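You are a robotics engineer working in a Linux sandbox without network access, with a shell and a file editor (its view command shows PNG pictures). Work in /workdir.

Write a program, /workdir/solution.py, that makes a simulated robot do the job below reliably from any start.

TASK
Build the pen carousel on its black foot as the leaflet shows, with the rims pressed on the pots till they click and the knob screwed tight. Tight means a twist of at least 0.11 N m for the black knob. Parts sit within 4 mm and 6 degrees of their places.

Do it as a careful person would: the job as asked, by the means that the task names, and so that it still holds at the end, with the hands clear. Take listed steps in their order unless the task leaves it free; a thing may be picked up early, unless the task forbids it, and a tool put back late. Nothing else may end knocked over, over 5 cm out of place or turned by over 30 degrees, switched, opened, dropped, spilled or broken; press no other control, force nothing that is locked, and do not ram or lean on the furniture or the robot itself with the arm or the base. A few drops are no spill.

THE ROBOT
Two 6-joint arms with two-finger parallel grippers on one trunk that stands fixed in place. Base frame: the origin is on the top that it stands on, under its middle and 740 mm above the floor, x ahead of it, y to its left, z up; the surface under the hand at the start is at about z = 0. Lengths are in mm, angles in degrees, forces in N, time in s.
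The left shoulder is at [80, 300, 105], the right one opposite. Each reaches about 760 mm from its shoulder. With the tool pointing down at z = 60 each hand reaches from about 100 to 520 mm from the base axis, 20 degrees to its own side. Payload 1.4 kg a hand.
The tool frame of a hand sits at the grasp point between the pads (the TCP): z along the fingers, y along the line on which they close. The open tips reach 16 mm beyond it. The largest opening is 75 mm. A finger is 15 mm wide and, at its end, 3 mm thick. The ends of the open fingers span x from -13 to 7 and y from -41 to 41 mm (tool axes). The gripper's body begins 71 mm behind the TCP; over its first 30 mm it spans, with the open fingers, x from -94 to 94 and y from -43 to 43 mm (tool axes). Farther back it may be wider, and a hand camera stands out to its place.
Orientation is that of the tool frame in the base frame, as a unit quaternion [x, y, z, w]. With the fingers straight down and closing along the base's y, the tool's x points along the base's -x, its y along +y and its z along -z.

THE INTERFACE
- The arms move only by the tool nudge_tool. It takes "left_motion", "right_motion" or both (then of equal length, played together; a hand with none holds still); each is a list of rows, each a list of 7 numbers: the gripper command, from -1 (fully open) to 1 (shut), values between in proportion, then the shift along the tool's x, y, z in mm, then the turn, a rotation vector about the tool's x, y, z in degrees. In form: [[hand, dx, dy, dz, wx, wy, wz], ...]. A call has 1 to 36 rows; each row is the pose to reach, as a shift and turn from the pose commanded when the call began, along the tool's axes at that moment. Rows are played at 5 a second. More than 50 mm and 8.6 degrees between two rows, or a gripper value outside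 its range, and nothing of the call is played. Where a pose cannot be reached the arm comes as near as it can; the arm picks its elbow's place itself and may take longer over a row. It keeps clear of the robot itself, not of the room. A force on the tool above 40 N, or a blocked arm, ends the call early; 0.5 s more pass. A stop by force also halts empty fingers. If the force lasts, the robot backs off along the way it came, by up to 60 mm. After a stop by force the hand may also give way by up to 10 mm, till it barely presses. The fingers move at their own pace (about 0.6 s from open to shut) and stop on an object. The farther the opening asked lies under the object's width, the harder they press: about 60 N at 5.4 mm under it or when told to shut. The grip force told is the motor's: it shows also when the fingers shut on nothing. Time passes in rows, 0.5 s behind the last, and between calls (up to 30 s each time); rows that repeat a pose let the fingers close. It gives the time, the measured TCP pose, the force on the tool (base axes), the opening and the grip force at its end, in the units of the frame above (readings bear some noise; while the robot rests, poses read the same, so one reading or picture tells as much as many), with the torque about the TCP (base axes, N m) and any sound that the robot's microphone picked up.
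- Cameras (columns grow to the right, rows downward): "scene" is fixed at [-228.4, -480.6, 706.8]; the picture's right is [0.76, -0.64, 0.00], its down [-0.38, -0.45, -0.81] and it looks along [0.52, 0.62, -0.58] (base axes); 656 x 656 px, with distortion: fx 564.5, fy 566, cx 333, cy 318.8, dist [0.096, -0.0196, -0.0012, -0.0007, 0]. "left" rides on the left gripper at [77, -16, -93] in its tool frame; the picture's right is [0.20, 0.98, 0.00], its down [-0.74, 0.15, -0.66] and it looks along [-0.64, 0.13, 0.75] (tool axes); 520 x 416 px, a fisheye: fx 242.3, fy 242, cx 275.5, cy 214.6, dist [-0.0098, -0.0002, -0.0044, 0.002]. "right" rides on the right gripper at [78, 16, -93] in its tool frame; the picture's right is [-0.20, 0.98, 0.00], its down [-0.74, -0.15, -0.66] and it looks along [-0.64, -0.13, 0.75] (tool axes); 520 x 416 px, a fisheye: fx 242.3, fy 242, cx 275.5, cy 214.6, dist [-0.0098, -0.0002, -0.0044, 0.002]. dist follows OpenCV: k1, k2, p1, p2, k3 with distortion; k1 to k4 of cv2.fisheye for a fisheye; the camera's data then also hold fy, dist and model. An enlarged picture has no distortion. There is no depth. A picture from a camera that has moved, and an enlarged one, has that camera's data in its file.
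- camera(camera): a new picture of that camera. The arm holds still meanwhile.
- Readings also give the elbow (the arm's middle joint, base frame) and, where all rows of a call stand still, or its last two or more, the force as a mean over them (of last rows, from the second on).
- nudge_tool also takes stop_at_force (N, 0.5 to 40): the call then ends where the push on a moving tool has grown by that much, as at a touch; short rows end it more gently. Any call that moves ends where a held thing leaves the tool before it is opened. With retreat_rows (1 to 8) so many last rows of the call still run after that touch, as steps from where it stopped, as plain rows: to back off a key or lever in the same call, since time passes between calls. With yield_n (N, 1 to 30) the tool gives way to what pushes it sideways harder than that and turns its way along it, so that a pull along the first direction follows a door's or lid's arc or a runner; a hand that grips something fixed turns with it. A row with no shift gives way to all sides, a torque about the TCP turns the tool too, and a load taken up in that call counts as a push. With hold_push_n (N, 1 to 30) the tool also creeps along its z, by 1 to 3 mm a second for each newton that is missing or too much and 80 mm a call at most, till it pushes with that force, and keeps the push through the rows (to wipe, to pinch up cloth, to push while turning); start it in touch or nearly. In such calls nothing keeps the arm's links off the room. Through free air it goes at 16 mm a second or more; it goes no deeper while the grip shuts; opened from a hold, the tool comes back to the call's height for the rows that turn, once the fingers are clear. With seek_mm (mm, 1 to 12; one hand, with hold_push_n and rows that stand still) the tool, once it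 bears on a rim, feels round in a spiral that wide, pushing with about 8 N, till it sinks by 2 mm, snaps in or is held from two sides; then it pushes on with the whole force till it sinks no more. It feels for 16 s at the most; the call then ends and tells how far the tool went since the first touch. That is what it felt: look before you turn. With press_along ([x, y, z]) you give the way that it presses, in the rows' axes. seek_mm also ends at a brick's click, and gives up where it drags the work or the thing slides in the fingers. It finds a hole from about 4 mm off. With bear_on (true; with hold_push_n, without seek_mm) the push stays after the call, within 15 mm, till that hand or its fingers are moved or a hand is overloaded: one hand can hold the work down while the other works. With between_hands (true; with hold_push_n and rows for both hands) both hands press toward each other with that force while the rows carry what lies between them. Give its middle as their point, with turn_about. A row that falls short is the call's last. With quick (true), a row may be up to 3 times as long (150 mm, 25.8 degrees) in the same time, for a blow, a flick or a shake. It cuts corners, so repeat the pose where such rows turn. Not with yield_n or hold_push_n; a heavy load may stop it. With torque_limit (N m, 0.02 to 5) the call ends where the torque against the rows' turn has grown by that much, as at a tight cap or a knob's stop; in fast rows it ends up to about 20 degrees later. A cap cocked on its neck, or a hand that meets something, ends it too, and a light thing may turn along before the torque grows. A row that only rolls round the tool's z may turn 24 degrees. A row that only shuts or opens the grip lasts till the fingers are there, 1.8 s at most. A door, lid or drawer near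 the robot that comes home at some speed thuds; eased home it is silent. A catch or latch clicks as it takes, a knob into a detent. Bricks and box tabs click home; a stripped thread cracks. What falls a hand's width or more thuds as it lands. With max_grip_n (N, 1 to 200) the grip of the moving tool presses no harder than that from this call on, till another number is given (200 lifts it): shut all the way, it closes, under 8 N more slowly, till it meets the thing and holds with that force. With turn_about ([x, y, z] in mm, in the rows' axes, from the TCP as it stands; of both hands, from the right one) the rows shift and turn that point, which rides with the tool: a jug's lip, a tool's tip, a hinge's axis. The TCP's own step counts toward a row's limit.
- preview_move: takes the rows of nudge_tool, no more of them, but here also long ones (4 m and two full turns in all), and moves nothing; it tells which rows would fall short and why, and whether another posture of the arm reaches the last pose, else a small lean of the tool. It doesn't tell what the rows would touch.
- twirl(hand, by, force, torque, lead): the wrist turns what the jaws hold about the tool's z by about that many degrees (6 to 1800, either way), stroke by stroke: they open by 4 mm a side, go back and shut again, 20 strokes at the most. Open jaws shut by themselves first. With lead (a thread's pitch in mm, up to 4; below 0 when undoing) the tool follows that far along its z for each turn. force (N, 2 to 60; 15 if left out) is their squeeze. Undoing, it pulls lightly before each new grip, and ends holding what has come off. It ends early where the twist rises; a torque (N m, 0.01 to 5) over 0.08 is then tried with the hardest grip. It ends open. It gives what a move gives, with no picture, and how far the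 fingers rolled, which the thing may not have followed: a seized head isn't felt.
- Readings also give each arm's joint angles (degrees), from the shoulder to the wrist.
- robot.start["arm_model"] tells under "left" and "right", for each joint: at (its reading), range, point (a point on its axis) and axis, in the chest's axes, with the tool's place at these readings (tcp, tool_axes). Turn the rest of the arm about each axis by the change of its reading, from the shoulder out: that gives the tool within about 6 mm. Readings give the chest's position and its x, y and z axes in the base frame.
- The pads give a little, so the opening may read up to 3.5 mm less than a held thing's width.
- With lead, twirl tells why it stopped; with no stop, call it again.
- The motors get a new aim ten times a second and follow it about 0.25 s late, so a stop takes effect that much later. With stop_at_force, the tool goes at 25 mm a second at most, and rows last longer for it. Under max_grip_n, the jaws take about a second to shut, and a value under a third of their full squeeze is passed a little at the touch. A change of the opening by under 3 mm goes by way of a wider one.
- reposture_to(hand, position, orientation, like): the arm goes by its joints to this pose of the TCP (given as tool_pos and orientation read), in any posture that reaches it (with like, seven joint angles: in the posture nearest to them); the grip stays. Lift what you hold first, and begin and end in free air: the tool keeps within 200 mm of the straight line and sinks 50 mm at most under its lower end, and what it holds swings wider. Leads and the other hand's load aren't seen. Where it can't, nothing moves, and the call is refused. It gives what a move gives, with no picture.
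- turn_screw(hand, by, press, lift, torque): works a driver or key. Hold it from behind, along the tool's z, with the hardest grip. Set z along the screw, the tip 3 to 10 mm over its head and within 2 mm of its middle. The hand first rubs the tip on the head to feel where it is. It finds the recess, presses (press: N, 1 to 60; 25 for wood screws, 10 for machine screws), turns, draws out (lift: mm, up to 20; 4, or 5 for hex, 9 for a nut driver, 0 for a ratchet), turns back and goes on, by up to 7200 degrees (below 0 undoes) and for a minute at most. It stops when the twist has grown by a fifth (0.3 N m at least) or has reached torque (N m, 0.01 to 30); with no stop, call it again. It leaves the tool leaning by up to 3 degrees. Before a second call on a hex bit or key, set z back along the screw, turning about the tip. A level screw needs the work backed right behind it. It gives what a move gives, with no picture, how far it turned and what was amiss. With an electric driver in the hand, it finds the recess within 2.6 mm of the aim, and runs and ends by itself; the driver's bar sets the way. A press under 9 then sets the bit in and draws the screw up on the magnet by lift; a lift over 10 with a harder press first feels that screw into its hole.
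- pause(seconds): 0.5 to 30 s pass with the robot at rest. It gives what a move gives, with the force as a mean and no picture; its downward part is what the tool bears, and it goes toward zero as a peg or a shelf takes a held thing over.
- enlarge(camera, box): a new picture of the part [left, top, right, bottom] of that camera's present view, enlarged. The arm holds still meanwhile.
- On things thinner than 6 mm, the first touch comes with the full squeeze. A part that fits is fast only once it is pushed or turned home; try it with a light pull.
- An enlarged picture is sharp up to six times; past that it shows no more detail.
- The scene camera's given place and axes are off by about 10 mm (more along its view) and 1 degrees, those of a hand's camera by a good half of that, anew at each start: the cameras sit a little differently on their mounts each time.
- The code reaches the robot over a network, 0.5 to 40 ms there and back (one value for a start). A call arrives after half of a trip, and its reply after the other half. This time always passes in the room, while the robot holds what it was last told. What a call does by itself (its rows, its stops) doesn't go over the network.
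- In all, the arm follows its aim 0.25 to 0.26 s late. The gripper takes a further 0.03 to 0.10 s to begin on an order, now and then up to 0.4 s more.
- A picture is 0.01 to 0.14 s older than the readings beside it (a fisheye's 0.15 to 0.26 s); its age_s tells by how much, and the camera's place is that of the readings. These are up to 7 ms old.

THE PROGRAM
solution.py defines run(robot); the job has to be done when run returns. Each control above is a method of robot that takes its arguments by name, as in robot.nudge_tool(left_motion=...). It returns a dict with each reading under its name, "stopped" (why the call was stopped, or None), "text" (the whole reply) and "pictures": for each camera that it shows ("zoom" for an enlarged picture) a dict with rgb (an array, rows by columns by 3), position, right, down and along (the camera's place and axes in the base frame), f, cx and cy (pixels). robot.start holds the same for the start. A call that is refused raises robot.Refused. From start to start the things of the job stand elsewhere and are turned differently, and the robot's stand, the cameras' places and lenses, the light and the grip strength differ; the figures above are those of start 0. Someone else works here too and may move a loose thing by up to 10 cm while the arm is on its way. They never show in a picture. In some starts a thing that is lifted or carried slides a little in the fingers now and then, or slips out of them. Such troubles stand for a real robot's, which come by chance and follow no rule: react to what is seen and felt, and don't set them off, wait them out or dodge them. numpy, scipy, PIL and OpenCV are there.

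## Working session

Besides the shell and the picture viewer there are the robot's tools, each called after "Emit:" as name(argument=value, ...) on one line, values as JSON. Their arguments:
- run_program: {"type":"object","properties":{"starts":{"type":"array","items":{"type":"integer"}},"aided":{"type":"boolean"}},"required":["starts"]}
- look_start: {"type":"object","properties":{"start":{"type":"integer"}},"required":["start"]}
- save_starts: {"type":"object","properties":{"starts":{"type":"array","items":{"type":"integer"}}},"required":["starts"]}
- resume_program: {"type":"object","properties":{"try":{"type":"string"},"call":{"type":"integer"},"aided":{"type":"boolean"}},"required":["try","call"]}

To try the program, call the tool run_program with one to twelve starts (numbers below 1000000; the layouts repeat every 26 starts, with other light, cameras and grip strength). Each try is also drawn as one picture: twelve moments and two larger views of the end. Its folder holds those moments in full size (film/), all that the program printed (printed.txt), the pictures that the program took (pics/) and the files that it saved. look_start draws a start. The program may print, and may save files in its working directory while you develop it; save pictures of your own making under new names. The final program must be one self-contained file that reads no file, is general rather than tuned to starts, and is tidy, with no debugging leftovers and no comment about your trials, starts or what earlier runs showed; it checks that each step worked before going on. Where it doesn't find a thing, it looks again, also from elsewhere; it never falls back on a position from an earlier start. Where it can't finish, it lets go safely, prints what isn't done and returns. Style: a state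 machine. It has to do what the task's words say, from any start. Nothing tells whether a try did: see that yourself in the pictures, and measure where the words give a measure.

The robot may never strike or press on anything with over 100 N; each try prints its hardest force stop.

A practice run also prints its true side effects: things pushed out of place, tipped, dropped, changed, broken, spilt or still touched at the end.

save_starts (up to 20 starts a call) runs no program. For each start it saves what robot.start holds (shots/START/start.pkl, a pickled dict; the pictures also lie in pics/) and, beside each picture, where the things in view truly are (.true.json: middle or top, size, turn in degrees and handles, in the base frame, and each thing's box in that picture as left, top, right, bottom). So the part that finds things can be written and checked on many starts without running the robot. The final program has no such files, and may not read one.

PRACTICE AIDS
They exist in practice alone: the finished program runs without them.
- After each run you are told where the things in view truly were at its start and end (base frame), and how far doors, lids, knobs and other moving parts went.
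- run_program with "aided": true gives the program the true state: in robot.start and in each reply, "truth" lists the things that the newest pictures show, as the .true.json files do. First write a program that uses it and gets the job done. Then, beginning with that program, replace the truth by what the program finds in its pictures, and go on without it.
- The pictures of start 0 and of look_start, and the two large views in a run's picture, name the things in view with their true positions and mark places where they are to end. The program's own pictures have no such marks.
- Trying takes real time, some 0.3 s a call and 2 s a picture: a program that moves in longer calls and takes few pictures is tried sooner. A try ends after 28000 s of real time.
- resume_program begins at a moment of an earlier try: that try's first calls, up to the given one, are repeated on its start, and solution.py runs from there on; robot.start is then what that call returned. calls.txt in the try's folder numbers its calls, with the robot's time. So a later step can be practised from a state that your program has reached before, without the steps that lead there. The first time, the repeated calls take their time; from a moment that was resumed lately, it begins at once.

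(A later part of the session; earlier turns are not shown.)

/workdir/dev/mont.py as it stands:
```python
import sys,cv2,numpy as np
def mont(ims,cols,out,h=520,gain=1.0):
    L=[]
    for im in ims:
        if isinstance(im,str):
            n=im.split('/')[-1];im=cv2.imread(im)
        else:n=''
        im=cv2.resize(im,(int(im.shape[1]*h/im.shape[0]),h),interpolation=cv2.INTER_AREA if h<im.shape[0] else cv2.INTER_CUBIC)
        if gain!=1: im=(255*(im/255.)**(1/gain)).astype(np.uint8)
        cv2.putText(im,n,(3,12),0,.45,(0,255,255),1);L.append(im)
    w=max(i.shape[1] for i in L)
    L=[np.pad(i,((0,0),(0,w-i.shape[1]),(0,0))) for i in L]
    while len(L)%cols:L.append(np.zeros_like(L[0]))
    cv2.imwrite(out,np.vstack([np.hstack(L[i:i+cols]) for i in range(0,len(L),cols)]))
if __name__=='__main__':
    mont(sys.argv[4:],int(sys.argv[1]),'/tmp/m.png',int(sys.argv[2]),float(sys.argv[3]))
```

```bash
cd /workdir && cat src/90_builder.py; cat dev/x4.py; cat dev/trace.py; cat dev/build.py dev/ed.py dev/tr.sh
```

```text
# ---------------------------------------------------------------------------------------------
# The job
# ---------------------------------------------------------------------------------------------

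State = enum.Enum("State", "START SURVEY PLAN APPROACH GRIP CARRY LINE_UP INSERT PRESS SCREW RELEASE CHECK RECOVER FINISH END")


def leaflet(foot):
    """The steps of the leaflet."""
    base = Step(FOOT, None, np.zeros(3), 0, foot, done=True)
    steps, height = [], FOOT_TOP
    for kind in (RING, TURNTABLE, SLEEVE, DISH, COLLAR, KNOB):
        steps.append(Step(kind, base, height * UP, POST_TOP - height))
        height += DISH_FLOOR if kind is DISH else kind.height
    pots = [Step(POT, steps[1], place + DISC_TOP * UP, SOCKET_TOP - DISC_TOP) for place in SOCKETS]
    rims = [Step(RIM, pot, (POT.height - RIM_DEPTH) * UP, RIM_DEPTH) for pot in pots]
    return steps[:2] + pots + rims + steps[2:]


class Builder:
    """The state machine. Each state is a method that gives the next state; a Setback leads to RECOVER."""

    def __init__(self, robot):
        self.robot = robot
        self.world = World(robot)
        self.scout = Scout(self.world)
        self.steps = leaflet(self.world.foot)
        self.grasp = self.arm = self.thing = self.step = None
        self.setbacks = self.retries = self.set_aside = 0
        self.surveyed = False

    def run(self, state=State.START):
        while state is not State.END:
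            trace("STATE", state.name, self)
            try:
                state = getattr(self, state.name.lower())()
            except (Setback, self.robot.Refused) as setback:
                print(f"Setback: {setback}")
                self.setbacks += 1
                state = State.END if state is State.FINISH else State.RECOVER if self.setbacks < 10 else State.FINISH

    # Helpers

    def over_part(self, height):
        """The hand's pose for gripping the part, raised by a height."""
        pad = self.thing.position + (self.thing.kind.grip_height + height) * UP
        return hand_pose(pad, self.grasp.pick_azimuth, self.grasp.tilt)

    def over_seat(self, height, turn=0.0):
        """The hand's pose that holds the part upright at a height over its seat, and the part's bottom in tool axes."""
        held = inverse(self.arm.pose) @ self.thing.pose
        x, y, z = held[:3, 2]
        rotation = hand_rotation(self.grasp.place_azimuth + turn, math.asin(-x) / RAD, math.atan2(-y, -z) / RAD)
        return make_pose(self.seat() + height * UP - rotation @ held[:3, 3], rotation), held[:3, 3]

    def seat(self):
        return self.step.target(self.world.layout())

    def look_at_load(self, slid):
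        """Measures how the part sits in the fingers, and where its support is, with all the cameras that can."""
        world, thing, support = self.world, self.thing, self.step.support
        self.arm.check_grip()
        thing.may_have_slid(slid)
        view = self.arm.camera.wide()
        found = [world.track_all(view)[thing]]
        if not found[0]:
            thing.may_have_slid(2.5)
            found.append(world.track(view, thing))
        for camera in (world.scene, world.other(self.arm).camera) if support or not any(found) else ():
            if world.exposure(camera, thing) > 0.3:
                view = camera.close_up(np.vstack([part.corners() for part in (thing, support or thing)]))
                found.append(world.track_all(view)[thing])
        trace("truth", world, [thing, support or thing])
        if not any(found):
            raise Setback(f"the {thing.kind.name} isn't seen in the fingers")

    def check_loose_parts(self, *views):
        """Forgets the loose parts that are no longer where they were."""
        results = [self.world.track_all(view) for view in views]
        for thing in results[0]:
            answers = [result[thing] for result in results]
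            if not thing.built_in and False in answers and True not in answers and self.world.inspect(thing) is False:
                thing.forget()
                raise Setback(f"the {thing.kind.name} is no longer where it was")

    # States

    def start(self):
        for arm in self.world.arms:
            arm.synchronise()
            arm.asked_opening = FULL_OPENING
            start = pose_stance(arm, arm.pose)
            raised = start + [0, -30, max(0, 160 - start[2]), 0, 10, 0]
            stances = [start, raised, np.r_[raised[:2], HOME[2:]], HOME]
            poses = [pose for a, b in zip(stances, stances[1:]) for pose in stance_line(arm, a, b)]
            arm.glide([pose for pose in poses if arm.solve(pose) is not None], 38)
            if not self.world.find_fingers(arm):
                self.world.find_fingers(arm)
        return State.SURVEY

    def survey(self):
        self.scout.survey()
        self.surveyed = True
        return State.PLAN

    def plan(self):
        world = self.world
        current = next((step for step in self.steps if not step.done), None)
        if current is None:
            return State.FINISH
        if self.scout.missing():
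            self.scout.search()
        for kind in (FOOT, current.kind):
            if not any(thing.known and (kind is FOOT or not thing.built_in) for thing in world.all(kind)):
                raise Setback(f"the {kind.name} isn't found")
        world.foot.built_in = True
        self.grasp = grasp = next_grasp(world, self.steps, may_clear=self.set_aside < 8)
        self.arm, self.thing, self.step, self.retries = grasp.arm, grasp.thing, grasp.step, 0
        trace("PLAN", grasp.thing.kind.name, grasp.thing.position[:2], "->", self.seat(), grasp.arm.name, grasp.tilt, grasp.pick_azimuth, grasp.place_azimuth, grasp.slide, round(grasp.pick_cost, 1), round(grasp.cost, 1))
        world.other(self.arm).go_home()
        return State.APPROACH

    def approach(self):
        world, arm, thing = self.world, self.arm, self.thing
        arm.asked_opening = min(thing.kind.opening, FULL_OPENING)
        planner = Planner(world, arm, arm.asked_opening, world.layout())
        lookouts = [stance_pose(arm, pose_stance(arm, self.over_part(0)) * [1, 1, 0, 1, 1, 1] + [0, -back, 125, 0, 0, 0])
                    for back in (0, 30, 60)]
        arm.travel(next((pose for pose in lookouts if planner.check(pose)[0] > 10), self.over_part(32)))
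        self.check_loose_parts(arm.camera.wide(), world.scene.close_up(np.vstack([t.corners() for t in world.known()])))
        arm.travel(self.over_part(32))
        if not (world.track_all(arm.camera.wide())[thing] or world.inspect(thing)):
            thing.forget()
            raise Setback(f"the {thing.kind.name} is no longer where it was")
        arm.settle(self.over_part(32), within=2.5, tries=2)
        return State.GRIP

    def grip(self):
        world, arm, thing, kind = self.world, self.arm, self.thing, self.thing.kind
        arm.straight(self.over_part(0), 8, free=False)
        if not (world.track(arm.camera.close_up(thing.corners(), 15), thing) or world.inspect(thing)):
            thing.forget()
            raise Setback(f"the {kind.name} isn't between the fingers")
        if arm.settle(self.over_part(0), within=1.2, tries=3) > 3:
            raise Setback(f"the fingers don't get round the {kind.name}")
        trace("pad", transform(inverse(thing.pose) @ arm.pose, PAD))
        arm.shut(kind.squeeze)
        if not arm.grips(kind):
            thing.forget()
            raise Setback(f"the fingers have missed the {kind.name}")
        held = inverse(arm.pose) @ thing.pose
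        held[1, 3] -= transform(held, kind.grip_height * UP)[1]
        thing.put(held, [0.5, 0.5, 0.5, 0.7, 0.7, 0], arm)
        arm.rise(32)
        arm.check_grip()
        return State.CARRY

    def carry(self):
        self.thing.may_have_slid()
        self.world.track(self.arm.camera.close_up(self.thing.corners(), 15), self.thing)
        trace("truth", self.world, [self.thing])
        self.arm.check_grip()
        self.arm.travel(self.over_seat(self.step.depth + HOVER)[0])
        return State.LINE_UP

    def line_up(self):
        arm, height = self.arm, self.step.depth + 6
        for attempt in range(4):
            self.look_at_load(0.3 if attempt else 1.0)
            miss = arm.miss(*self.over_seat(height))
            if not self.step.support or (norm(miss[:2]) < 0.9 and lean(self.thing.pose) < 2):
                return State.INSERT
            if arm.settle(*self.over_seat(height)) < 0.8 and attempt and norm(miss[:2]) < 2:
                return State.INSERT
        raise Setback(f"the {self.thing.kind.name} doesn't come to rest over its place")

    def insert(self):
        arm, thing, step = self.arm, self.thing, self.step
        self.world.heard = ""
        last = {RIM: 2.0, KNOB: step.depth - 3}.get(thing.kind, self.grasp.slide + 1) if step.support else 1.0
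        for height in [step.depth - 18] * int(step.depth - 18 > last + 8) + [last]:
            pose, bottom = self.over_seat(height)
            played = arm.straight(pose, 4 if height > step.depth - 30 else 7, free=False)
            if played and arm.miss(pose, bottom)[2] < -2.5 and norm(arm.miss(pose, bottom)[:2]) < 3:
                trace("down again", height, arm.miss(pose, bottom), arm.force)
                played = arm.straight(pose, 4, free=False)
            arm.check_grip()
            trace("down", height, arm.miss(pose, bottom), arm.force)
            if not played or norm(arm.miss(pose, bottom)) > 5:
                raise Setback(f"the {thing.kind.name} meets something on its way down")
            if height > step.depth - 30 and step.support:
                thing.may_have_slid()
                self.world.track_all(arm.camera.wide())
                off = thing.position - self.seat() - height * UP
                trace("off", off, lean(thing.pose))
                trace("truth", self.world, [thing])
                if norm(off[:2]) > 3.5 or off[2] > 4.5 or lean(thing.pose) > 6:
                    raise Setback(f"the {thing.kind.name} hasn't gone in")
        return {RIM: State.PRESS, KNOB: State.SCREW}.get(thing.kind, State.RELEASE) if step.support else State.RELEASE

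    def press(self):
        arm, joints = self.arm, self.arm.joints
        pose, bottom = self.over_seat(0)
        for force in (1.5, 3, 4.5, 6, 8, 10, 12):
            if "snap" in self.world.heard or norm(arm.miss(pose, bottom)) > 10:
                break
            arm.push(joints, -force * UP, bottom)
            trace("press", force, arm.miss(pose, bottom), arm.force)
        arm.relax()
        if "snap" not in self.world.heard:
            raise Setback("the rim hasn't clicked")
        return State.RELEASE

    def screw(self):
        return State.END

    def release(self):
        arm, thing, step = self.arm, self.thing, self.step
        pose = thing.pose
        arm.set_opening(thing.kind.width + 12)
        turns = thing.kind is TURNTABLE
        if step.support:
            yaw = heading((inverse(step.support.pose) @ pose)[:3, 0])
            thing.put(make_pose(step.seat, rot_z(yaw)), [0.5, 0.5, 1, 0.7, 0.7, 4 * turns], step.support)
        else:
            thing.put(make_pose(pose[:3, 3] * [1, 1, 0], rot_z(heading(pose[:3, 0]))), [2, 2, 0.2, 0.15, 0.15, 4 * turns])
        top = max(step.depth + 12, thing.kind.height - thing.kind.grip_height + 24)
        arm.rise(max(self.seat()[2] + top - pose[2, 3], 28), 16)
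        return State.CHECK

    def check(self):
        world, thing, step = self.world, self.thing, self.step
        if step.support:
            world.foot.loosen([0.4, 0.4, 0, 0, 0, 0])
            if world.turntable.built_in:
                world.turntable.loosen([0.1, 0.1, 0, 0.2, 0.2, 2])
        if not (world.track_all(self.arm.camera.wide())[thing] or world.inspect(thing)):
            self.arm.go_home()
            if not (world.track_all(self.arm.camera.wide())[thing] or world.inspect(thing)):
                thing.forget()
                raise Setback(f"the {thing.kind.name} isn't in its place")
        trace("truth", world, [thing, world.foot])
        step.thing, step.done, thing.built_in = thing, True, step.support is not None
        self.set_aside += not thing.built_in
        self.setbacks *= not thing.built_in
        return State.PLAN

    def recover(self):
        arm = self.arm
        if arm is None:
            return State.PLAN if self.surveyed else State.SURVEY
        thing = arm.load
        if thing and arm.grips(thing.kind):
            self.retries += 1
            if norm((thing.position - self.seat())[:2]) < 25:
                arm.rise(max(self.seat()[2] + self.step.depth + HOVER - thing.position[2], 5))
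            return State.CARRY
        if thing:
            thing.forget()
        arm.set_opening(max(arm.opening + 10, arm.asked_opening))
        arm.rise(max(125 - arm.pose[2, 3], 30))
        return State.PLAN

    def finish(self):
        for step in self.steps:
            if not step.done:
                print(f"Not done: the {step.kind.name} isn't fitted.")
        for arm in self.world.arms:
            arm.go_home()
        return State.END


def run(robot):
    Builder(robot).run()
def run(robot):
    self,s=resume(robot,'015_start0/ck448.pkl');arm,w,thing=self.arm,self.world,self.thing
    for a in w.arms:a.read(robot.start)
    arm.synchronise();arm.shut(25)
    thing.may_have_slid(1);w.track(arm.camera.close_up(thing.corners(),15),thing);w.track_all(arm.camera.wide(),thing)
    P0=arm.pose;c=thing.position;print('off',c-self.seat())
    def about(t):return make_pose(c,rot_z(-t))@make_pose(-c)@P0
    for t in np.arange(2,70,2):
        ok=arm.glide([about(t)],20,free=False);res=pose_twist(about(t)@inverse(arm.pose))[3:]
        r=robot.pause(seconds=0.6);arm._take(r);robot.camera(camera='left')
        T={TNAME.get(x['name']):x for x in TR['truth']}
        print('step',t,'res',res,'strain',arm.command-arm.joints-arm.leads(arm.joints).mean(0),'T',arm.torque,'F',arm.force,'w',arm.opening,'knob',T['knob']['yaw'],'foot',T.get('foot',{}).get('yaw'),w.heard)
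        if 'crack' in w.heard or abs(T.get('foot',{}).get('yaw',-90)+90)>8:break
import pickle,time,os,sys
np.set_printoptions(precision=2,suppress=True,linewidth=220)
TR=dict(n=0,pics={},recs=[],truth={},quiet=False,t=0)
def trace(what,*a):
    if what=='track':
        w,view,thing,frame,seen,m,found=a
        if seen>0:
            print(f"      [{getattr(view,'n',0)}] {view.camera.name}{'' if view.lens.dist is not None else '+'} {thing.kind.name} seen {seen:.2f}",'none' if m is None else f"sup {m.support:.2f} col {m.colour:.2f} sur {m.surprise:.1f} tw {np.round(m.twist,1)}",'' if found else 'MISS')
            try:
                hid=w.screen(view.camera,thing);cp=view.camera.frame().pose;out=[]
                for P in([frame.pose]+([frame.pose@twist_pose(m.twist)] if m else [])):
                    o=thing.kind.outline(inverse(P)[:3,3],max(4*norm(P[:3,3])/view.lens.focal[0],.5));o=o.only(~hid(transform(cp@P,o.points))&view.lens.shows(transform(P,o.points)));out.append(view.lens.project(transform(P,o.points)).astype(np.float32))
                TR['recs'].append(dict(n=getattr(view,'n',0),cam=view.camera.name,kind=thing.kind.name,px=out,found=found,pose=P,prior=frame.pose,spread=w.belief.spread(frame),campose=cp,cast=view.camera.cast,outline=(o.points.astype(np.float32),o.tangents.astype(np.float32),o.outward.astype(np.float32),o.curve),held=isinstance(thing.carrier,Arm),sup=m and m.support))
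            except Exception as e:print('trace err',e)
    elif what=='fingers':print('   fingers',a[0].name,a[1] and (round(a[1].support,2),a[1].twist))
    elif what=='reply':
        arm,r=a;TR['t']=r.get('t',0)
        ex=[l for l in r['text'].split('\n') if not l.startswith(('left_','right_','chest','t:')) and 'joints allow' not in l]
        if ex or r['stopped']:print('   !! call',TR['n'],r['stopped'],ex)
    elif what=='truth':vs_truth(*a)
    elif what=='STATE':
        print(f"#{TR['n']} t={TR['t']:.0f} STATE",a[0]);b=a[1]
        if a[0] in('PLAN','SCREW','PRESS','RECOVER'):
            w=b.world;ti=lambda t:t and w.things.index(t);g=b.grasp
            save_world(w,dict(state=a[0],steps=[(ti(x.thing),x.done) for x in b.steps],wit=[[w.cameras.index(c) for c in t.witnesses] for t in w.things],last=[t.last_seen for t in w.things],
              grasp=g and {**vars(g),'thing':ti(g.thing),'arm':w.arms.index(g.arm),'step':([i for i,x in enumerate(b.steps) if x is g.step] or [g.step.seat])[0]}))
    elif what=='settle':print('     settle',a[0],a[1],a[2])
    else:print(f"  #{TR['n']} t={TR['t']:.0f}",what,*a)
class Spy:
    def __init__(s,r):
        s.r=r;s.start=r.start;s.Refused=r.Refused;s.log=[('start',{},s.slim(r.start))];s.note(r.start)
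    def slim(s,r):return {**r,'pictures':{k:{a:b for a,b in v.items() if a!='rgb'} for k,v in r.get('pictures',{}).items()}}
    def note(s,r):
        if r.get('truth') and r.get('pictures'):TR['truth']=r['truth']
    def __getattr__(s,k):
        f=getattr(s.r,k)
        def g(**kw):
            TR['n']+=1
            try:r=f(**kw)
            except s.Refused as e:print('   !! refused',k,e);s.log.append((k,kw,str(e)));raise
            for v in r.get('pictures',{}).values():TR['pics'][TR['n']]=cv2.imencode('.jpg',v['rgb'][...,::-1],[cv2.IMWRITE_JPEG_QUALITY,97,cv2.IMWRITE_JPEG_SAMPLING_FACTOR,cv2.IMWRITE_JPEG_SAMPLING_FACTOR_444])[1]
            s.log.append((k,kw,s.slim(r)));s.note(r);return r
        return g
_vi=View.__init__
def _vi2(self,*a):_vi(self,*a);self.n=TR['n']
View.__init__=_vi2
TNAME={'blue bearing ring':'blue ring','wooden turntable':'turntable','long silver sleeve':'sleeve','red clip dish':'dish','brass collar':'collar','small pen pot':'pot','black knob':'knob','black pot rim':'rim','carousel foot':'foot'}
def vs_truth(w,things=None):
    for t in things or w.known():
        c=transform(t.pose,UP*t.kind.height/2);T=[x for x in TR['truth'] if TNAME.get(x['name'])==t.kind.name]
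        if T:
            x=min(T,key=lambda x:norm(x['centre']-c));print('      truth',t.kind.name,*map(int,x['centre']),'tilt',x['tilt'],'yaw',int(x['yaw']),'z',*map(int,x['foot_top_z']),'err',*np.round(c-x['centre'],1),'lean',round(lean(t.pose),1),{k:v for k,v in x.items() if k not in('name','centre','size','yaw','tilt','foot_top_z','box')} or '')
def save_world(w,extra=None):
    idx=lambda c:None if c is None else ('a',w.arms.index(c)) if c in w.arms else ('t',w.things.index(c))
    cams=[w.scene]+[a.camera for a in w.arms]
    pickle.dump(dict(mean=w.belief.mean,cov=w.belief.cov,posts=w.posts,sides=w.sides,extra=extra,
        arms=[{k:v for k,v in vars(a).items() if isinstance(v,(np.ndarray,float,int,bool))} for a in w.arms],
        cams=[(c.mount,c.cast) for c in cams],things=[(t.offset,idx(t.carrier),t.built_in) for t in w.things]),open(f"ck{TR['n']}.pkl",'wb'))
def load_world(robot,path,w=None):
    D=pickle.load(open(path,'rb'));TR['n']=int(path.split('ck')[-1][:-4]);w=w or World(robot);w.belief.mean,w.belief.cov,w.posts=D['mean'],D['cov'],D['posts'];w.sides=D.get('sides',np.array([-425.,520]))
    for a,d in zip(w.arms,D['arms']):vars(a).update(d)
    for c,d in zip([w.scene]+[a.camera for a in w.arms],D['cams']):c.mount,c.cast=d
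    for t,(o,c,b) in zip(w.things,D['things']):t.offset,t.built_in=o,b;t.carrier=c and (w.arms if c[0]=='a' else w.things)[c[1]]
    w.draw_fence();return w,D['extra']
def resume(robot,path):
    n0=TR['n'];b=Builder(robot);n0=TR['n']-n0;w,e=load_world(robot,'/workdir/runs/'+path,b.world);TR['n']+=n0
    for x,(t,d) in zip(b.steps,e['steps']):x.thing,x.done=(None if t is None else w.things[t]),d
    for t,wi,l in zip(w.things,e['wit'],e['last']):t.witnesses={w.cameras[i] for i in wi};t.last_seen=l
    g=e['grasp'];b.surveyed=True
    if g:
        th=w.things[g['thing']];b.grasp=g=Grasp(**{**g,'thing':th,'arm':w.arms[g['arm']],'step':b.steps[g['step']] if isinstance(g['step'],int) else Step(th.kind,None,g['step'],0)});b.arm,b.thing,b.step=g.arm,g.thing,g.step
    return b,State[e['state']]
if 'run' in globals():
    _run=run
    def run(robot):
        spy=Spy(robot);t0=time.time();real=sys.stdout;sys.stdout=open('trace.txt','w',buffering=1)
        try:_run(spy)
        except Exception:
            import traceback;traceback.print_exc(file=sys.stdout)
        finally:
            pickle.dump(dict(log=spy.log,recs=TR['recs'],pics=TR['pics']),open('log.pkl','wb'));print('real',round(time.time()-t0),'cpu',round(time.process_time()),'calls',TR['n'],'t',TR['t'])
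            sys.stdout.close();sys.stdout=real;print(''.join(open('trace.txt').readlines()[-3:])[-400:])
"""build.py [extra dev scripts...] -> solution.py ; with no args builds the clean final file"""
import glob,sys,re
src=''.join(open(f).read() for f in sorted(glob.glob('/workdir/src/*.py')))
if len(sys.argv)>1:
    out=src+''.join('\n'+open(f).read() for f in sys.argv[1:] if f!='-')+'\n'+open('/workdir/dev/trace.py').read()
else:
    out=''.join(l for l in src.splitlines(True) if not l.lstrip().startswith('trace(') and '#DEV' not in l).rstrip('\n')+'\n'
compile(out,'solution.py','exec')
open('/workdir/solution.py','w').write(out);print(len(out.splitlines()),'lines')
def edit(name,*pairs):
    import glob
    p=glob.glob(f'/workdir/src/*{name}*.py')[0];s=open(p).read()
    for old,new in zip(pairs[::2],pairs[1::2]):
        if isinstance(old,tuple):
            i=s.index(old[0]);j=s.index(old[1],i+1) if old[1] else len(s);s=s[:i]+new+s[j:]
        else:
            assert s.count(old)==1,(s.count(old),old);s=s.replace(old,new)
    open(p,'w').write(s)
#!/bin/bash
# tr.sh run [regex] : condensed trace
f=$(ls -d /workdir/runs/$1*/ | head -1)trace.txt
grep -E "${2:-PLAN |Setback|!!|found|dropped|forecast|Error|Not done|^real}" $f | sed 's/  */ /g; s/\[ /[/g' | cut -c1-${3:-170}
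```

```bash
cd /workdir && ls dev runs shots; cat dev/lib.py; cat dev/ov.py; ls runs/014_start0 | head -30; dev/tr.sh 014_start0
```

```text
dev:
balls.py
bias.py
build.py
cam.py
ed.py
errfit.py
fingerfit.py
fric.py
geo1.py
kin.py
lib.py
loc32.pkl
loc6.pkl
mont.py
ov.py
rows0.py
shape.py
steps.py
tr.sh
trace.py
vis0.py
x4.py

runs:
002_start0
003_start0
004_start6
005_start32
005_start6
006_start6
007_start0
008_start0
009_start0
010_start0
011_start0
012_start0
013_start0
014_start0
014_start1
015_start0
016_start0
017_start0

shots:
0
1
10
11
12
2
3
4
5
6
7
8
9
import glob,sys,json
sys.path.insert(0,'/workdir/dev')
for _f in sorted(glob.glob('/workdir/src/*.py'))+['/workdir/dev/trace.py']:exec(compile(open(_f).read(),_f,'exec'))
from mont import mont
class Fake:
    class Refused(Exception):pass
    def __init__(s,st):s.start=pickle.load(open(f'/workdir/shots/{st}/start.pkl','rb'))
def truth_of(st):
    T={}
    for c in('scene','left','right'):
        for t in json.load(open(f'/workdir/shots/{st}/pics/000_{c}.true.json'))['things']:T[(t['name'],tuple(t['centre']))]=t
    T=list(T.values())
    if not any(t['name']=='carousel foot' for t in T):T.append(dict(name='carousel foot',centre=[300,120,84],yaw=-90))
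    return T
def true_world(st):
    w=World(Fake(st));T=truth_of(st)
    for t in T:
        n=TNAME.get(t['name'])
        if n:
            th=[x for x in w.things if x.kind.name==n and not x.known][0]
            th.put(make_pose([*t['centre'][:2],0],rot_z(t['yaw'] if n=='turntable' else 0)),0.1);th.witnesses=set(w.cameras)
    w.draw_fence()
    for a in w.arms:a.joints=a.solve(stance_pose(a,HOME));a.command=a.joints.copy()
    return w
"""ov.py run cols height n[:kind]... overlays fitted outlines"""
import sys,glob,pickle,cv2,numpy as np
sys.path.insert(0,'/workdir/dev')
from mont import mont
run=sys.argv[1];D=pickle.load(open(f'/workdir/runs/{run}/log.pkl','rb'));ims=[]
for a in sys.argv[4:]:
    n,*kind=a.split(':');n=int(n)
    im=cv2.imdecode(D['pics'][n],1);im=(255*np.clip(im/np.percentile(im,97),0,1)**.6).astype(np.uint8);S=3;im=cv2.resize(im,None,fx=S,fy=S,interpolation=cv2.INTER_CUBIC);box=None
    for r in D['recs']:
        if r['n']==n and (not kind or r['kind'].startswith(kind[0])):
            for px,c in zip(r['px'],((255,128,0),(0,255,0) if r['found'] else (0,0,255))):
                if px is r['px'][0] and r['found']:continue
                for p in px:cv2.circle(im,tuple(np.round(((p+.5)*S-.5)*16).astype(int)),24,c,-1,cv2.LINE_AA,4)
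            if kind and len(r['px'][-1]):box=r['px'][-1]*S
    if box is not None:
        m=(box.min(0)+box.max(0))/2;h=np.ptp(box,axis=0).max()/2*1.15+15;x0,y0=np.maximum(m-h,0).astype(int);im=im[y0:int(m[1]+h),x0:int(m[0]+h)].copy()
    cv2.putText(im,a,(3,im.shape[0]//18),0,im.shape[0]/600,(0,255,255),max(1,im.shape[0]//400));ims.append(im)
mont(ims,int(sys.argv[2]),'/tmp/m.png',int(sys.argv[3]))
calls.txt
ck114.pkl
ck147.pkl
ck175.pkl
ck199.pkl
ck206.pkl
ck226.pkl
ck233.pkl
ck260.pkl
ck266.pkl
ck298.pkl
ck327.pkl
ck33.pkl
ck357.pkl
ck383.pkl
ck55.pkl
ck86.pkl
film
film.png
log.pkl
pics
printed.txt
solution.py
trace.txt
 #7 t=8 found foot [319.76 224.68] 0.89
 #7 t=8 found blue ring [463.74 323.58] 0.87
 #7 t=8 found pot [330.38 88.34] 0.83
 #7 t=8 found dish [140.53 136.07] 0.82
 #7 t=8 found collar [483.72 271.94] 0.79
 #7 t=8 found knob [202.47 292.41] 0.75
 #7 t=8 found pot [436.09 169.37] 0.67
 #7 t=8 found turntable [328.3 419.28] 0.58
 #7 t=8 found sleeve [461.71 427.38] 0.56
 #18 t=32 found rim [467.95 -0.72] 0.8
 #20 t=36 found rim [363.19 -6.24] 0.63
 #25 t=49 found pot [244.67 -56.88] 0.85
 #25 t=49 found rim [152.4 20.03] 0.71
 #33 t=56 PLAN blue ring [458.91 322.71] -> [315.48 225.21 15.95] left 35 165 165 68 0.1 2.1
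 #55 t=91 PLAN turntable [323.62 422.32] -> [313.58 222.51 27.9 ] left 35 195 195 40 0.0 1.6
 #86 t=137 PLAN pot [430.7 166.95] -> [284.91 271.87 33.94] left 30 180 150 0 0.0 0.3
 #114 t=175 PLAN pot [327.55 89.82] -> [285.93 177.95 33.69] right 30 240 240 0 0.0 0.4
 #147 t=222 PLAN pot [248.41 -53.03] -> [367.73 222.88 33.4 ] left 20 105 180 0 0.0 0.5
 #175 t=262 PLAN rim [364.4 -1.74] -> [284.6 271.31 111.57] left 20 135 150 0 0.0 0.4
 !! call 202 None ['heard: snap']
 #206 t=304 PLAN rim [154.82 22.31] -> [286.02 174.7 111.16] left 10 105 105 0 0.0 0.5
 !! call 229 None ['heard: snap']
 #233 t=341 PLAN rim [468.73 7.73] -> [368.98 221.88 110.73] left 25 165 165 0 0.5 1.0
 !! call 262 None ['heard: snap']
 #266 t=385 forecast knob 1.0 False
 #266 t=385 PLAN sleeve [452.71 427.12] -> [312.52 223.31 66.53] left 40 210 210 0 0.0 3.4
 #298 t=432 PLAN dish [135.12 136.07] -> [312.96 223.17 128.59] left 25 150 165 0 0.1 1.4
 #327 t=474 forecast knob 1.1 False
 #327 t=474 PLAN collar [475.8 270.06] -> [312.91 223.07 131.61] left 35 135 165 0 0.6 1.4
 #357 t=513 PLAN knob [196.57 294.56] -> [313.25 222.93 157.64] left 25 255 165 0 0.9 1.2
real 720 cpu 94 calls 383 t 551.6
```

View /workdir/start0/pics/000_scene.png

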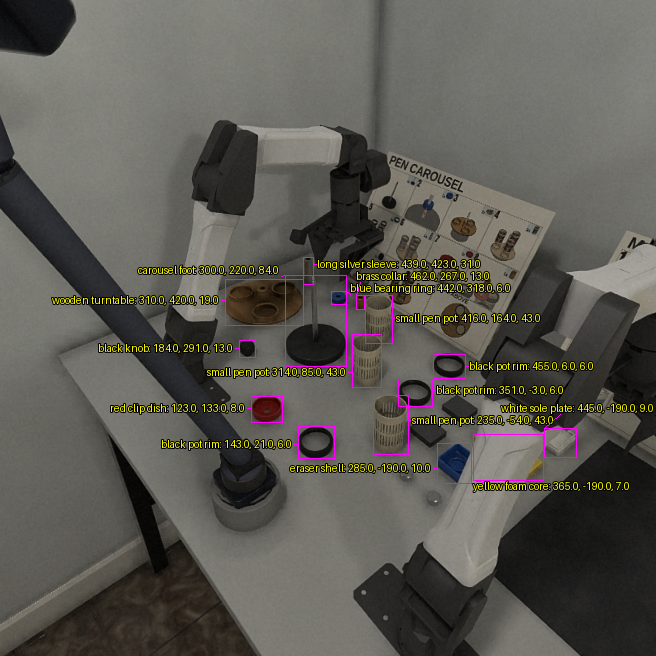

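```bash
cd /workdir && awk 'NR>1' runs/014_start0/trace.txt | sed -n '/#327 /,$p' | sed 's/  */ /g; s/\[ /[/g' | grep -v -E "(pot|rim|ring|sleeve) seen" | cut -c1-170 | head -120
```

```text
#327 t=474 STATE PLAN
 #327 t=474 forecast knob 1.1 False
 #327 t=474 PLAN collar [475.8 270.06] -> [312.91 223.07 131.61] left 35 135 165 0 0.6 1.4
#327 t=474 STATE APPROACH
 #327 t=474 travel left [-4.12 416.88 125. -40.88 35. -0. ] [20, 9]
 [330] left collar seen 1.00 sup 0.90 col 0.94 sur 0.7 tw [0.2 -0.7 -0.6 -0. -0. -0.1] 
 [331] scene+ turntable seen 0.64 sup 0.62 col 0.97 sur 1.7 tw [0.2 -0.2 0.1 0.1 0.2 0. ] 
 [331] scene+ dish seen 0.93 sup 0.94 col 1.00 sur 1.9 tw [-0.5 0.1 0.1 -0.1 0.4 -0. ] 
 [331] scene+ collar seen 1.00 sup 0.88 col 0.96 sur 0.2 tw [-0. 0. -0. 0.1 -0. 0. ] 
 [331] scene+ knob seen 1.00 sup 0.65 col 1.00 sur 0.3 tw [-0. -0.1 -0.1 -0.1 0. 0. ] 
 #331 t=479 travel left [-4.11 416.9 52.85 -40.89 35. -0. ] [8]
 [333] left collar seen 1.00 sup 0.73 col 1.00 sur 2.1 tw [0.3 -0.3 -0.8 0.1 -0.2 -0.1] 
 settle 0 [0.55 -1.78 0.88] 0.4
 #333 t=482 settled [0.55 -1.78 0.88]
#333 t=482 STATE GRIP
 [335] left+ collar seen 1.00 sup 0.85 col 1.00 sur 7.6 tw [0.2 -0.5 0.1 -0.7 -0.3 -0. ] 
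 settle 0 [0.3 -0.27 0.86] 0.3
 #335 t=484 settled [0.3 -0.27 0.86]
 #335 t=484 pad [-0.19 0.34 20.14]
#337 t=489 STATE CARRY
 [338] left+ collar seen 0.64 sup 0.92 col 1.00 sur 0.8 tw [0.8 -0.4 -0.5 1.7 1.6 -0. ] 
 truth collar 460 267 41 tilt 1 yaw -63 z 28 54 err 15.1 2.7 -0.6 lean 2.6 
 #338 t=489 travel left [-17. 262.55 203.23 2. 37. 0.4 ] [14, 16, 7]
#341 t=498 STATE LINE_UP
 [342] left dish seen 0.92 sup 0.81 col 1.00 sur 0.5 tw [0.3 -0.5 -0.1 0. 0. -0. ] 
 [342] left collar seen 0.64 sup 0.85 col 0.96 sur 0.5 tw [1. -1.2 -0.4 -1. -1.2 -0. ] 
 [343] scene+ turntable seen 0.64 sup 0.64 col 0.97 sur 0.4 tw [0.1 -0.1 0.1 0. 0. 0. ] 
 [343] scene+ dish seen 0.93 sup 0.91 col 0.99 sur 0.5 tw [-0.1 -0. 0. -0.1 0.1 0. ] 
 [343] scene+ collar seen 0.32 sup 1.00 col 1.00 sur 3.4 tw [-1.6 1.5 0.4 0.1 0.1 -0. ] 
 [343] scene+ knob seen 0.43 sup 0.56 col 1.00 sur 0.2 tw [0.1 -0.1 -0. -0. 0. 0. ] 
 [344] right+ turntable seen 0.65 sup 0.58 col 1.00 sur 0.5 tw [-0. 0.1 0.1 -0.1 -0.1 -0. ] 
 [344] right+ dish seen 0.95 sup 0.79 col 1.00 sur 0.1 tw [-0.1 0. 0. -0. -0.1 0. ] 
 [344] right+ foot seen 0.34 sup 0.88 col 0.92 sur 0.4 tw [0.1 0.1 0.1 -0.1 -0. -0. ] 
 [344] right+ collar seen 0.43 sup 1.00 col 1.00 sur 0.1 tw [-0. 0.1 0. -0. -0.1 -0. ] 
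 [344] right+ knob seen 1.00 sup 0.54 col 1.00 sur 0.2 tw [0.1 0. 0.1 -0. 0. -0. ] 
 truth collar 298 221 194 tilt 1 yaw -33 z 181 207 err 12.8 2.7 0.9 lean 1.1 
 truth foot 300 220 84 tilt 0 yaw -90 z 0 168 err 13.0 3.0 0.6 lean 0.1 
 settle 0 [2.01 -0.7 -7.25] 1.2
 settle 1 [1.41 0.8 0.84] 0.2
 settle 2 [0.21 -0.7 0.55] 0.4
 settle 3 [0.35 -0.26 0.58] 0.2
 #347 t=504 settled [0.35 -0.26 0.58]
 [348] left dish seen 0.91 sup 0.81 col 1.00 sur 0.7 tw [0.1 0.3 -0.2 0.1 0.1 0. ] 
 [348] left collar seen 0.65 sup 0.78 col 0.96 sur 0.7 tw [0.2 -0.2 -0.1 0.6 0.2 -0. ] 
 [349] right+ turntable seen 0.65 sup 0.59 col 1.00 sur 0.7 tw [-0. 0.1 0. 0.1 -0.1 -0. ] 
 [349] right+ dish seen 0.95 sup 0.78 col 1.00 sur 0.5 tw [-0.2 0.1 -0.1 -0. -0. 0. ] 
 [349] right+ foot seen 0.34 sup 0.88 col 0.89 sur 0.1 tw [-0.1 0. 0. -0. -0. 0. ] 
 [349] right+ collar seen 0.41 sup 1.00 col 1.00 sur 0.5 tw [-0.3 0.2 -0.1 -0.1 -0.1 -0. ] 
 [349] right+ knob seen 1.00 sup 0.59 col 1.00 sur 0.1 tw [-0.1 0. 0. -0. -0. -0. ] 
 truth collar 300 220 186 tilt 1 yaw -33 z 173 199 err 12.8 2.9 1.2 lean 0.3 
 truth foot 300 220 84 tilt 0 yaw -90 z 0 168 err 12.9 3.1 0.6 lean 0.1 
#349 t=504 STATE INSERT
 #350 t=507 down 19.0 [-0.14 0.11 -0.42] [0.8 -1.1 -1.1]
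 [351] left turntable seen 0.30 sup 0.41 col 1.00 sur 2.5 tw [0.2 0.4 0.3 -0. -0.3 -0.2] MISS
 [351] left dish seen 0.87 sup 0.78 col 1.00 sur 1.4 tw [0.5 0.1 0.1 -0. 0.2 0. ] 
 [351] left collar seen 0.64 sup 0.81 col 0.95 sur 0.2 tw [-0.2 0.3 0.1 0.4 -0.2 -0. ] 
 #351 t=507 off [-0.31 -0.23 0.27] 0.2694514968946063
 truth collar 300 220 163 tilt 1 yaw -33 z 150 176 err 12.6 2.7 0.9 lean 0.3 
 #352 t=510 down 1 [0.22 -0.01 -1.4 ] [0.7 -0.6 -0.9]
#352 t=510 STATE RELEASE
#354 t=513 STATE CHECK
 [355] left dish seen 0.86 sup 0.83 col 1.00 sur 0.2 tw [0.4 -0.3 0. -0. -0. 0. ] 
 [355] left collar seen 0.88 sup 0.68 col 0.54 sur 4.2 tw [-0.2 0. 1.7 -0.3 -1.4 -0. ] MISS
 [356] left+ collar seen 0.88 sup 0.89 col 0.39 sur 5.4 tw [0. 0.1 2.2 -0.7 -1.2 -0. ] MISS
 [357] scene+ collar seen 0.78 sup 0.91 col 0.53 sur 1.6 tw [0.3 -0.4 0.9 0.3 -0.7 0. ] 
 truth collar 300 220 145 tilt 0 yaw -34 z 132 158 err 13.5 2.7 0.5 lean 0.6 
 truth foot 300 220 84 tilt 0 yaw -90 z 0 168 err 13.1 3.0 0.6 lean 0.1 
#357 t=513 STATE PLAN
 #357 t=513 PLAN knob [196.57 294.56] -> [313.25 222.93 157.64] left 25 255 165 0 0.9 1.2
#357 t=513 STATE APPROACH
 #357 t=513 travel left [-2.28 136.67 48.25 77.28 25. 0. ] [8, 29, 4]
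 [361] left turntable seen 0.34 sup 0.61 col 1.00 sur 6.2 tw [-1.4 2.4 -1.9 0.1 0. 0.4] 
 [361] left knob seen 1.00 sup 0.69 col 1.00 sur 1.1 tw [0.3 0.4 0.3 0.1 0.1 -0.1] 
 [362] scene+ turntable seen 0.56 sup 0.66 col 0.96 sur 1.6 tw [0.3 -0.1 0.2 0.1 -0.1 0.2] 
 [362] scene+ dish seen 0.88 sup 0.93 col 1.00 sur 0.4 tw [-0.2 -0. -0.1 -0. 0. -0. ] 
 [362] scene+ collar seen 0.83 sup 0.82 col 0.54 sur 0.2 tw [-0.1 -0. 0.1 -0. -0.1 -0. ] 
 [362] scene+ knob seen 1.00 sup 0.70 col 1.00 sur 0.4 tw [-0. -0.1 -0.1 -0.1 -0.1 0. ] 
 #362 t=522 travel left [-2.29 136.58 48.25 77.29 25. 0. ] [1]
 [364] left turntable seen 0.34 sup 0.67 col 1.00 sur 1.5 tw [0.3 0.4 0.1 -0.1 -0.2 0. ] 
 [364] left knob seen 1.00 sup 0.72 col 1.00 sur 1.1 tw [0.3 0.1 0.1 -0. 0.1 -0. ] 
 settle 0 [-0.27 0.48 -0.8 ] 0.4
 #364 t=525 settled [-0.27 0.48 -0.8 ]
#364 t=525 STATE GRIP
 [366] left+ knob seen 1.00 sup 0.69 col 1.00 sur 5.7 tw [-0.2 -0.1 0.8 0.4 0.2 -0. ] 
 settle 0 [0.18 0.47 0.8 ] 0.2
 #366 t=528 settled [0.18 0.47 0.8 ]
 #366 t=528 pad [-0.24 -0.5 16.2 ]
#368 t=533 STATE CARRY
 [369] left+ knob seen 0.83 sup 0.58 col 1.00 sur 3.0 tw [0.7 4.3 -0.8 1. 0. 0. ] 
 truth knob 185 291 46 tilt 0 yaw -152 z 33 59 err 12.5 7.7 -1.3 lean 0.9 
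 #369 t=533 travel left [-17.05 259.9 199.71 2.05 23.96 0.59] [4, 29, 11]
#372 t=542 STATE LINE_UP
 [373] left turntable seen 0.44 sup 0.46 col 0.94 sur 0.3 tw [-0.2 -0.7 0.1 -0.1 0. -0.1] MISS
 [373] left dish seen 0.87 sup 0.80 col 1.00 sur 1.1 tw [0.2 -0.9 -0.5 -0.1 0. -0.1] 
 [373] left collar seen 0.92 none MISS
 [373] left knob seen 0.87 sup 0.76 col 1.00 sur 1.0 tw [0.5 2.1 -1.1 -0.3 0.2 -0. ] 
 [374] scene+ turntable seen 0.64 sup 0.64 col 0.97 sur 0.6 tw [0.1 -0. 0.1 0.1 0.1 0. ] 
 [374] scene+ dish seen 0.88 sup 0.92 col 0.99 sur 0.1 tw [-0.1 -0. 0. -0. -0. 0. ] 
 [374] scene+ collar seen 0.83 sup 0.87 col 0.55 sur 0.2 tw [0. -0. 0.1 -0. -0.1 -0. ] 
 [374] scene+ knob seen 0.39 sup 0.37 col 0.83 sur 9.7 tw [-0.8 -3.3 1. -0.5 0.1 -0.1] MISS
 [375] right+ turntable seen 0.65 sup 0.59 col 1.00 sur 1.5 tw [-0.2 0.2 0.1 0.1 -0. -0. ] 
 [375] right+ dish seen 0.90 sup 0.78 col 1.00 sur 1.1 tw [-0.2 0.1 -0.1 0. -0.1 0. ] 
 [375] right+ collar seen 0.67 sup 0.55 col 0.78 sur 0.3 tw [-0.1 0.1 -0. -0. -0. 0. ] 
 [375] right+ knob seen 0.56 none MISS
 truth knob 296 222 196 tilt 1 yaw 118 z 183 209 err 19.2 1.1 -1.0 lean 0.6 
 truth foot 300 220 84 tilt 0 yaw -90 z 0 168 err 12.9 2.9 0.6 lean 0.1 
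 settle 0 [-1.98 -0.31 -7.33] 0.6
 settle 1 [0.24 1.06 1.11] 0.3
 settle 2 [-0.41 -1.03 1.17] 0.6
 settle 3 [-0.02 -0.12 1.33] 0.4
 #378 t=548 settled [-0.02 -0.12 1.33]
 [379] left turntable seen 0.46 sup 0.44 col 0.97 sur 1.5 tw [0.3 0.8 0. 0. -0.1 -0.1] MISS
 [379] left dish seen 0.86 sup 0.82 col 0.98 sur 1.7 tw [0.6 0.6 -0.1 0. -0.1 0.1] 
 [379] left collar seen 0.92 sup 0.86 col 0.30 sur 0.9 tw [0.2 0.3 0.1 -0.1 -0.1 0. ] MISS
 [379] left knob seen 0.88 sup 0.80 col 1.00 sur 0.1 tw [-0. 0.2 -0. 0.1 0. -0. ] 
 [380] scene+ turntable seen 0.64 sup 0.62 col 0.97 sur 0.6 tw [0. -0.1 0. 0. 0.1 -0. ] 
 [380] scene+ dish seen 0.88 sup 0.92 col 1.00 sur 0.2 tw [-0.1 -0.1 0. -0.1 0. -0. ] 
 [380] scene+ collar seen 0.84 sup 0.90 col 0.53 sur 0.3 tw [0. 0.1 0.1 0.1 -0.1 0. ] 
 [380] scene+ knob seen 0.38 none MISS
 [381] right+ turntable seen 0.65 sup 0.59 col 1.00 sur 1.0 tw [-0.1 0.2 0.1 0.1 -0.1 -0. ] 
```

```bash
cd /workdir && for r in 015 016; do echo "== $r"; awk '/^def run\(robot\)/{c++} c==2' runs/${r}_start0/solution.py | sed '/^import pickle,time/,$d'; done; grep -E "^(stroke|step)" runs/016_start0/trace.txt | sed 's/  */ /g; s/\[ /[/g' | cut -c1-200 | head -30;  grep -E "^(stroke|step)" runs/017_start0/trace.txt | sed 's/  */ /g; s/\[ /[/g' | cut -c1-220 | head -40
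```

```text
== 015
def run(robot):
    b,s=resume(robot,'014_start0/ck357.pkl');b.run(s)

== 016
def run(robot):
    b,s=resume(robot,'015_start0/ck448.pkl');b.run(s)

step 2 res [-0.24 -0.18 -0.25] strain [0.04 -0.31 0.24 -0.31 -0.09 -0.05] T [0.11 0.31 -0.01] F [2.9 -0.6 0.9] w 28.8 knob -174.0 foot -90.0 
step 4 res [-0.32 -0.08 -0.09] strain [-0.05 -0.23 0.12 -0.2 -0.28 -0. ] T [0.17 0.26 -0.08] F [0.2 -1.6 -0.1] w 28.8 knob -176.0 foot -90.0 
step 6 res [-0.29 -0.21 0.14] strain [0.06 -0.17 0.1 -0.14 -0.12 0.24] T [0.19 0.18 0.02] F [1.2 -2.3 1.4] w 28.8 knob -178.0 foot -90.0 
step 8 res [-0.39 0.03 -0.15] strain [-0.12 -0.12 0.04 -0.17 -0.42 -0.11] T [0.23 0.2 0.07] F [0.7 -1.5 1.1] w 28.8 knob -179.0 foot -90.0 
step 10 res [-0.32 -0.16 -0.28] strain [-0.01 -0.27 0.2 -0.33 -0.28 -0.26] T [0.03 0.07 0.1 ] F [0.1 -1.2 0.9] w 28.8 knob 179.0 foot -90.0 
step 12 res [-0.15 0.12 -0.31] strain [-0. 0. -0.04 -0.05 -0.27 -0.29] T [0.08 0.02 0.09] F [-0.2 -1.4 -0.2] w 28.8 knob 178.0 foot -90.0 
step 14 res [-0.28 0.19 -0.19] strain [-0.12 0.06 -0.14 0.02 -0.42 -0.23] T [0.18 0.13 0.05] F [0.3 -1. -0.3] w 28.8 knob 176.0 foot -90.0 
step 16 res [-0.21 0.14 -0.92] strain [-0.18 -0.18 0.14 -0.36 -0.57 -0.96] T [-0.18 -0.18 -0.01] F [-0.1 0.4 0.3] w 28.8 knob 175.0 foot -90.0 
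step 18 res [0.06 0.17 -1.02] strain [-0.03 -0.02 0.04 -0.26 -0.39 -1.19] T [-0.15 -0.1 0.08] F [-1. 0.2 0.5] w 28.8 knob 173.0 foot -90.0 
step 20 res [0.28 0.18 -1.21] strain [0. -0.02 0.04 -0.23 -0.24 -1.19] T [-0.03 -0.02 0.15] F [-0.4 -0.9 0.5] w 28.8 knob 171.0 foot -90.0 
step 22 res [0.32 0.1 -1.15] strain [-0.04 -0.06 0.07 -0.27 -0.19 -1.3 ] T [-0.03 -0.04 0.07] F [0.1 -0.5 -0.2] w 28.8 knob 170.0 foot -90.0 
step 24 res [0.38 0.21 -1.2 ] strain [0.12 0.11 -0.12 -0.06 -0.16 -1.18] T [0. 0. 0.19] F [-1.1 -0.4 0.5] w 28.8 knob 168.0 foot -90.0 
step 26 res [0.44 0.1 -0.93] strain [0. 0.02 0. -0.1 -0.03 -1.07] T [-0.1 -0.04 0.05] F [-1.1 0.1 1. ] w 28.8 knob 166.0 foot -90.0 
step 28 res [0.45 0.01 -1.06] strain [0.07 -0.06 0.1 -0.22 -0.02 -1.14] T [-0.1 -0.03 0.14] F [-0.6 -0.5 0.5] w 28.8 knob 164.0 foot -90.0 
step 30 res [0.39 0.18 -1.37] strain [-0.14 0.01 -0. -0.19 -0.37 -1.59] T [0.04 0.07 0.23] F [0.4 0.3 0.7] w 28.8 knob 163.0 foot -90.0 
step 32 res [0.49 0.41 -2. ] strain [-0.02 0.15 -0.14 -0.08 -0.61 -2.14] T [-0.04 0.04 0.28] F [-0.8 -0.4 -0.1] w 28.8 knob 163.0 foot -90.0 
step 34 res [0.63 0.08 -2.38] strain [0.04 -0.16 0.19 -0.38 -0.52 -2.47] T [-0.15 0.05 0.29] F [0.8 -0.8 1.6] w 28.8 knob 163.0 foot -90.0 
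step 36 res [0.73 0.19 -2.55] strain [-0.07 -0.09 0.09 -0.2 -0.63 -2.51] T [0.21 0.05 0.33] F [0.3 -1.5 0.2] w 28.8 knob 163.0 foot -90.0 
step 38 res [0.65 0.38 -2.2 ] strain [0.02 0.05 -0.08 0.13 -0.56 -2.12] T [-0.09 0.07 0.23] F [0.1 -0.8 -0.3] w 28.8 knob 163.0 foot -91.0 
step 40 res [0.61 0.24 -2.3 ] strain [0.01 -0.18 0.12 -0.02 -0.62 -2.23] T [-0.1 0.09 0.25] F [1.2 -0.2 0.2] w 28.8 knob 163.0 foot -91.0 
step 42 res [0.61 0.2 -2.3 ] strain [0.01 -0.25 0.17 0.01 -0.63 -2.22] T [-0.1 0.07 0.21] F [0.4 -0.7 0.6] w 28.8 knob 163.0 foot -91.0 
step 44 res [0.61 0.56 -2.31] strain [-0.05 0.01 -0.1 0.39 -0.78 -2.2 ] T [-0.08 0.09 0.2 ] F [1.3 0.1 0.2] w 28.8 knob 162.0 foot -91.0 
step 46 res [0.63 0.33 -2.07] strain [0.11 -0.19 0.05 0.33 -0.51 -1.88] T [-0.05 0.04 0.2 ] F [0.8 -0.6 1. ] w 28.8 knob 162.0 foot -91.0 
step 48 res [0.55 0.23 -2.01] strain [0.05 -0.22 0.13 0.22 -0.55 -1.85] T [-0.09 0.07 0.22] F [2.2 -0.3 0.2] w 28.8 knob 162.0 foot -91.0 
step 50 res [0.31 0.21 -1.85] strain [-0.08 -0.39 0.25 0.2 -0.73 -1.71] T [0.01 0.04 0.17] F [1.6 -1.3 -0.8] w 28.6 knob 162.0 foot -91.0 
step 52 res [0.47 0.41 -2.11] strain [0.18 -0.22 0.01 0.55 -0.62 -1.78] T [-0.07 0.02 0.25] F [0.6 -0.8 0.1] w 28.6 knob 162.0 foot -91.0 
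step 54 res [0.64 0.35 -2.54] strain [-0.18 -0.29 0.13 0.45 -0.91 -2.63] T [0.04 0.14 0.34] F [1.5 0.2 0. ] w 28.6 knob 162.0 foot -91.0 
step 56 res [0.75 0.28 -2.68] strain [-0.02 -0.26 0.12 0.47 -0.72 -2.47] T [0.13 0.07 0.37] F [0.7 -1.4 -0.1] w 28.6 knob 162.0 foot -91.0 
step 58 res [0.75 0.1 -2.71] strain [0.1 -0.17 0.05 0.36 -0.62 -2.42] T [-0.1 0.19 0.34] F [0.7 -0.9 -0.5] w 28.6 knob 160.0 foot -93.0 
step 60 res [0.82 -0.03 -2.78] strain [-0.08 -0.12 0.07 0.19 -0.72 -2.87] T [0.12 0.03 0.39] F [0.8 -1.1 0.6] w 28.6 knob 159.0 foot -94.0 
step 62 res [0.8 -0.17 -3.12] strain [-0.24 -0.12 0.11 0.07 -0.94 -3.21] T [-0.08 0.14 0.41] F [0.3 -0.6 0.4] w 28.6 knob 158.0 foot -95.0 
step 64 res [0.9 -0.25 -2.88] strain [-0.12 -0.12 0.13 0.02 -0.65 -2.86] T [0.18 -0.04 0.47] F [-1.3 -1.2 -0.2] w 28.6 knob 157.0 foot -96.0 
step 66 res [0.86 -0.32 -3.07] strain [-0.07 -0.06 0.08 0.04 -0.67 -3. ] T [0.13 0.06 0.45] F [-0.1 -1.8 0.5] w 28.7 knob 156.0 foot -97.0 
step 68 res [0.84 -0.4 -2.99] strain [-0.03 0.07 -0. -0.04 -0.68 -2.95] T [0.17 -0.04 0.43] F [-0.5 -2.2 -0.7] w 28.7 knob 154.0 foot -99.0 
```

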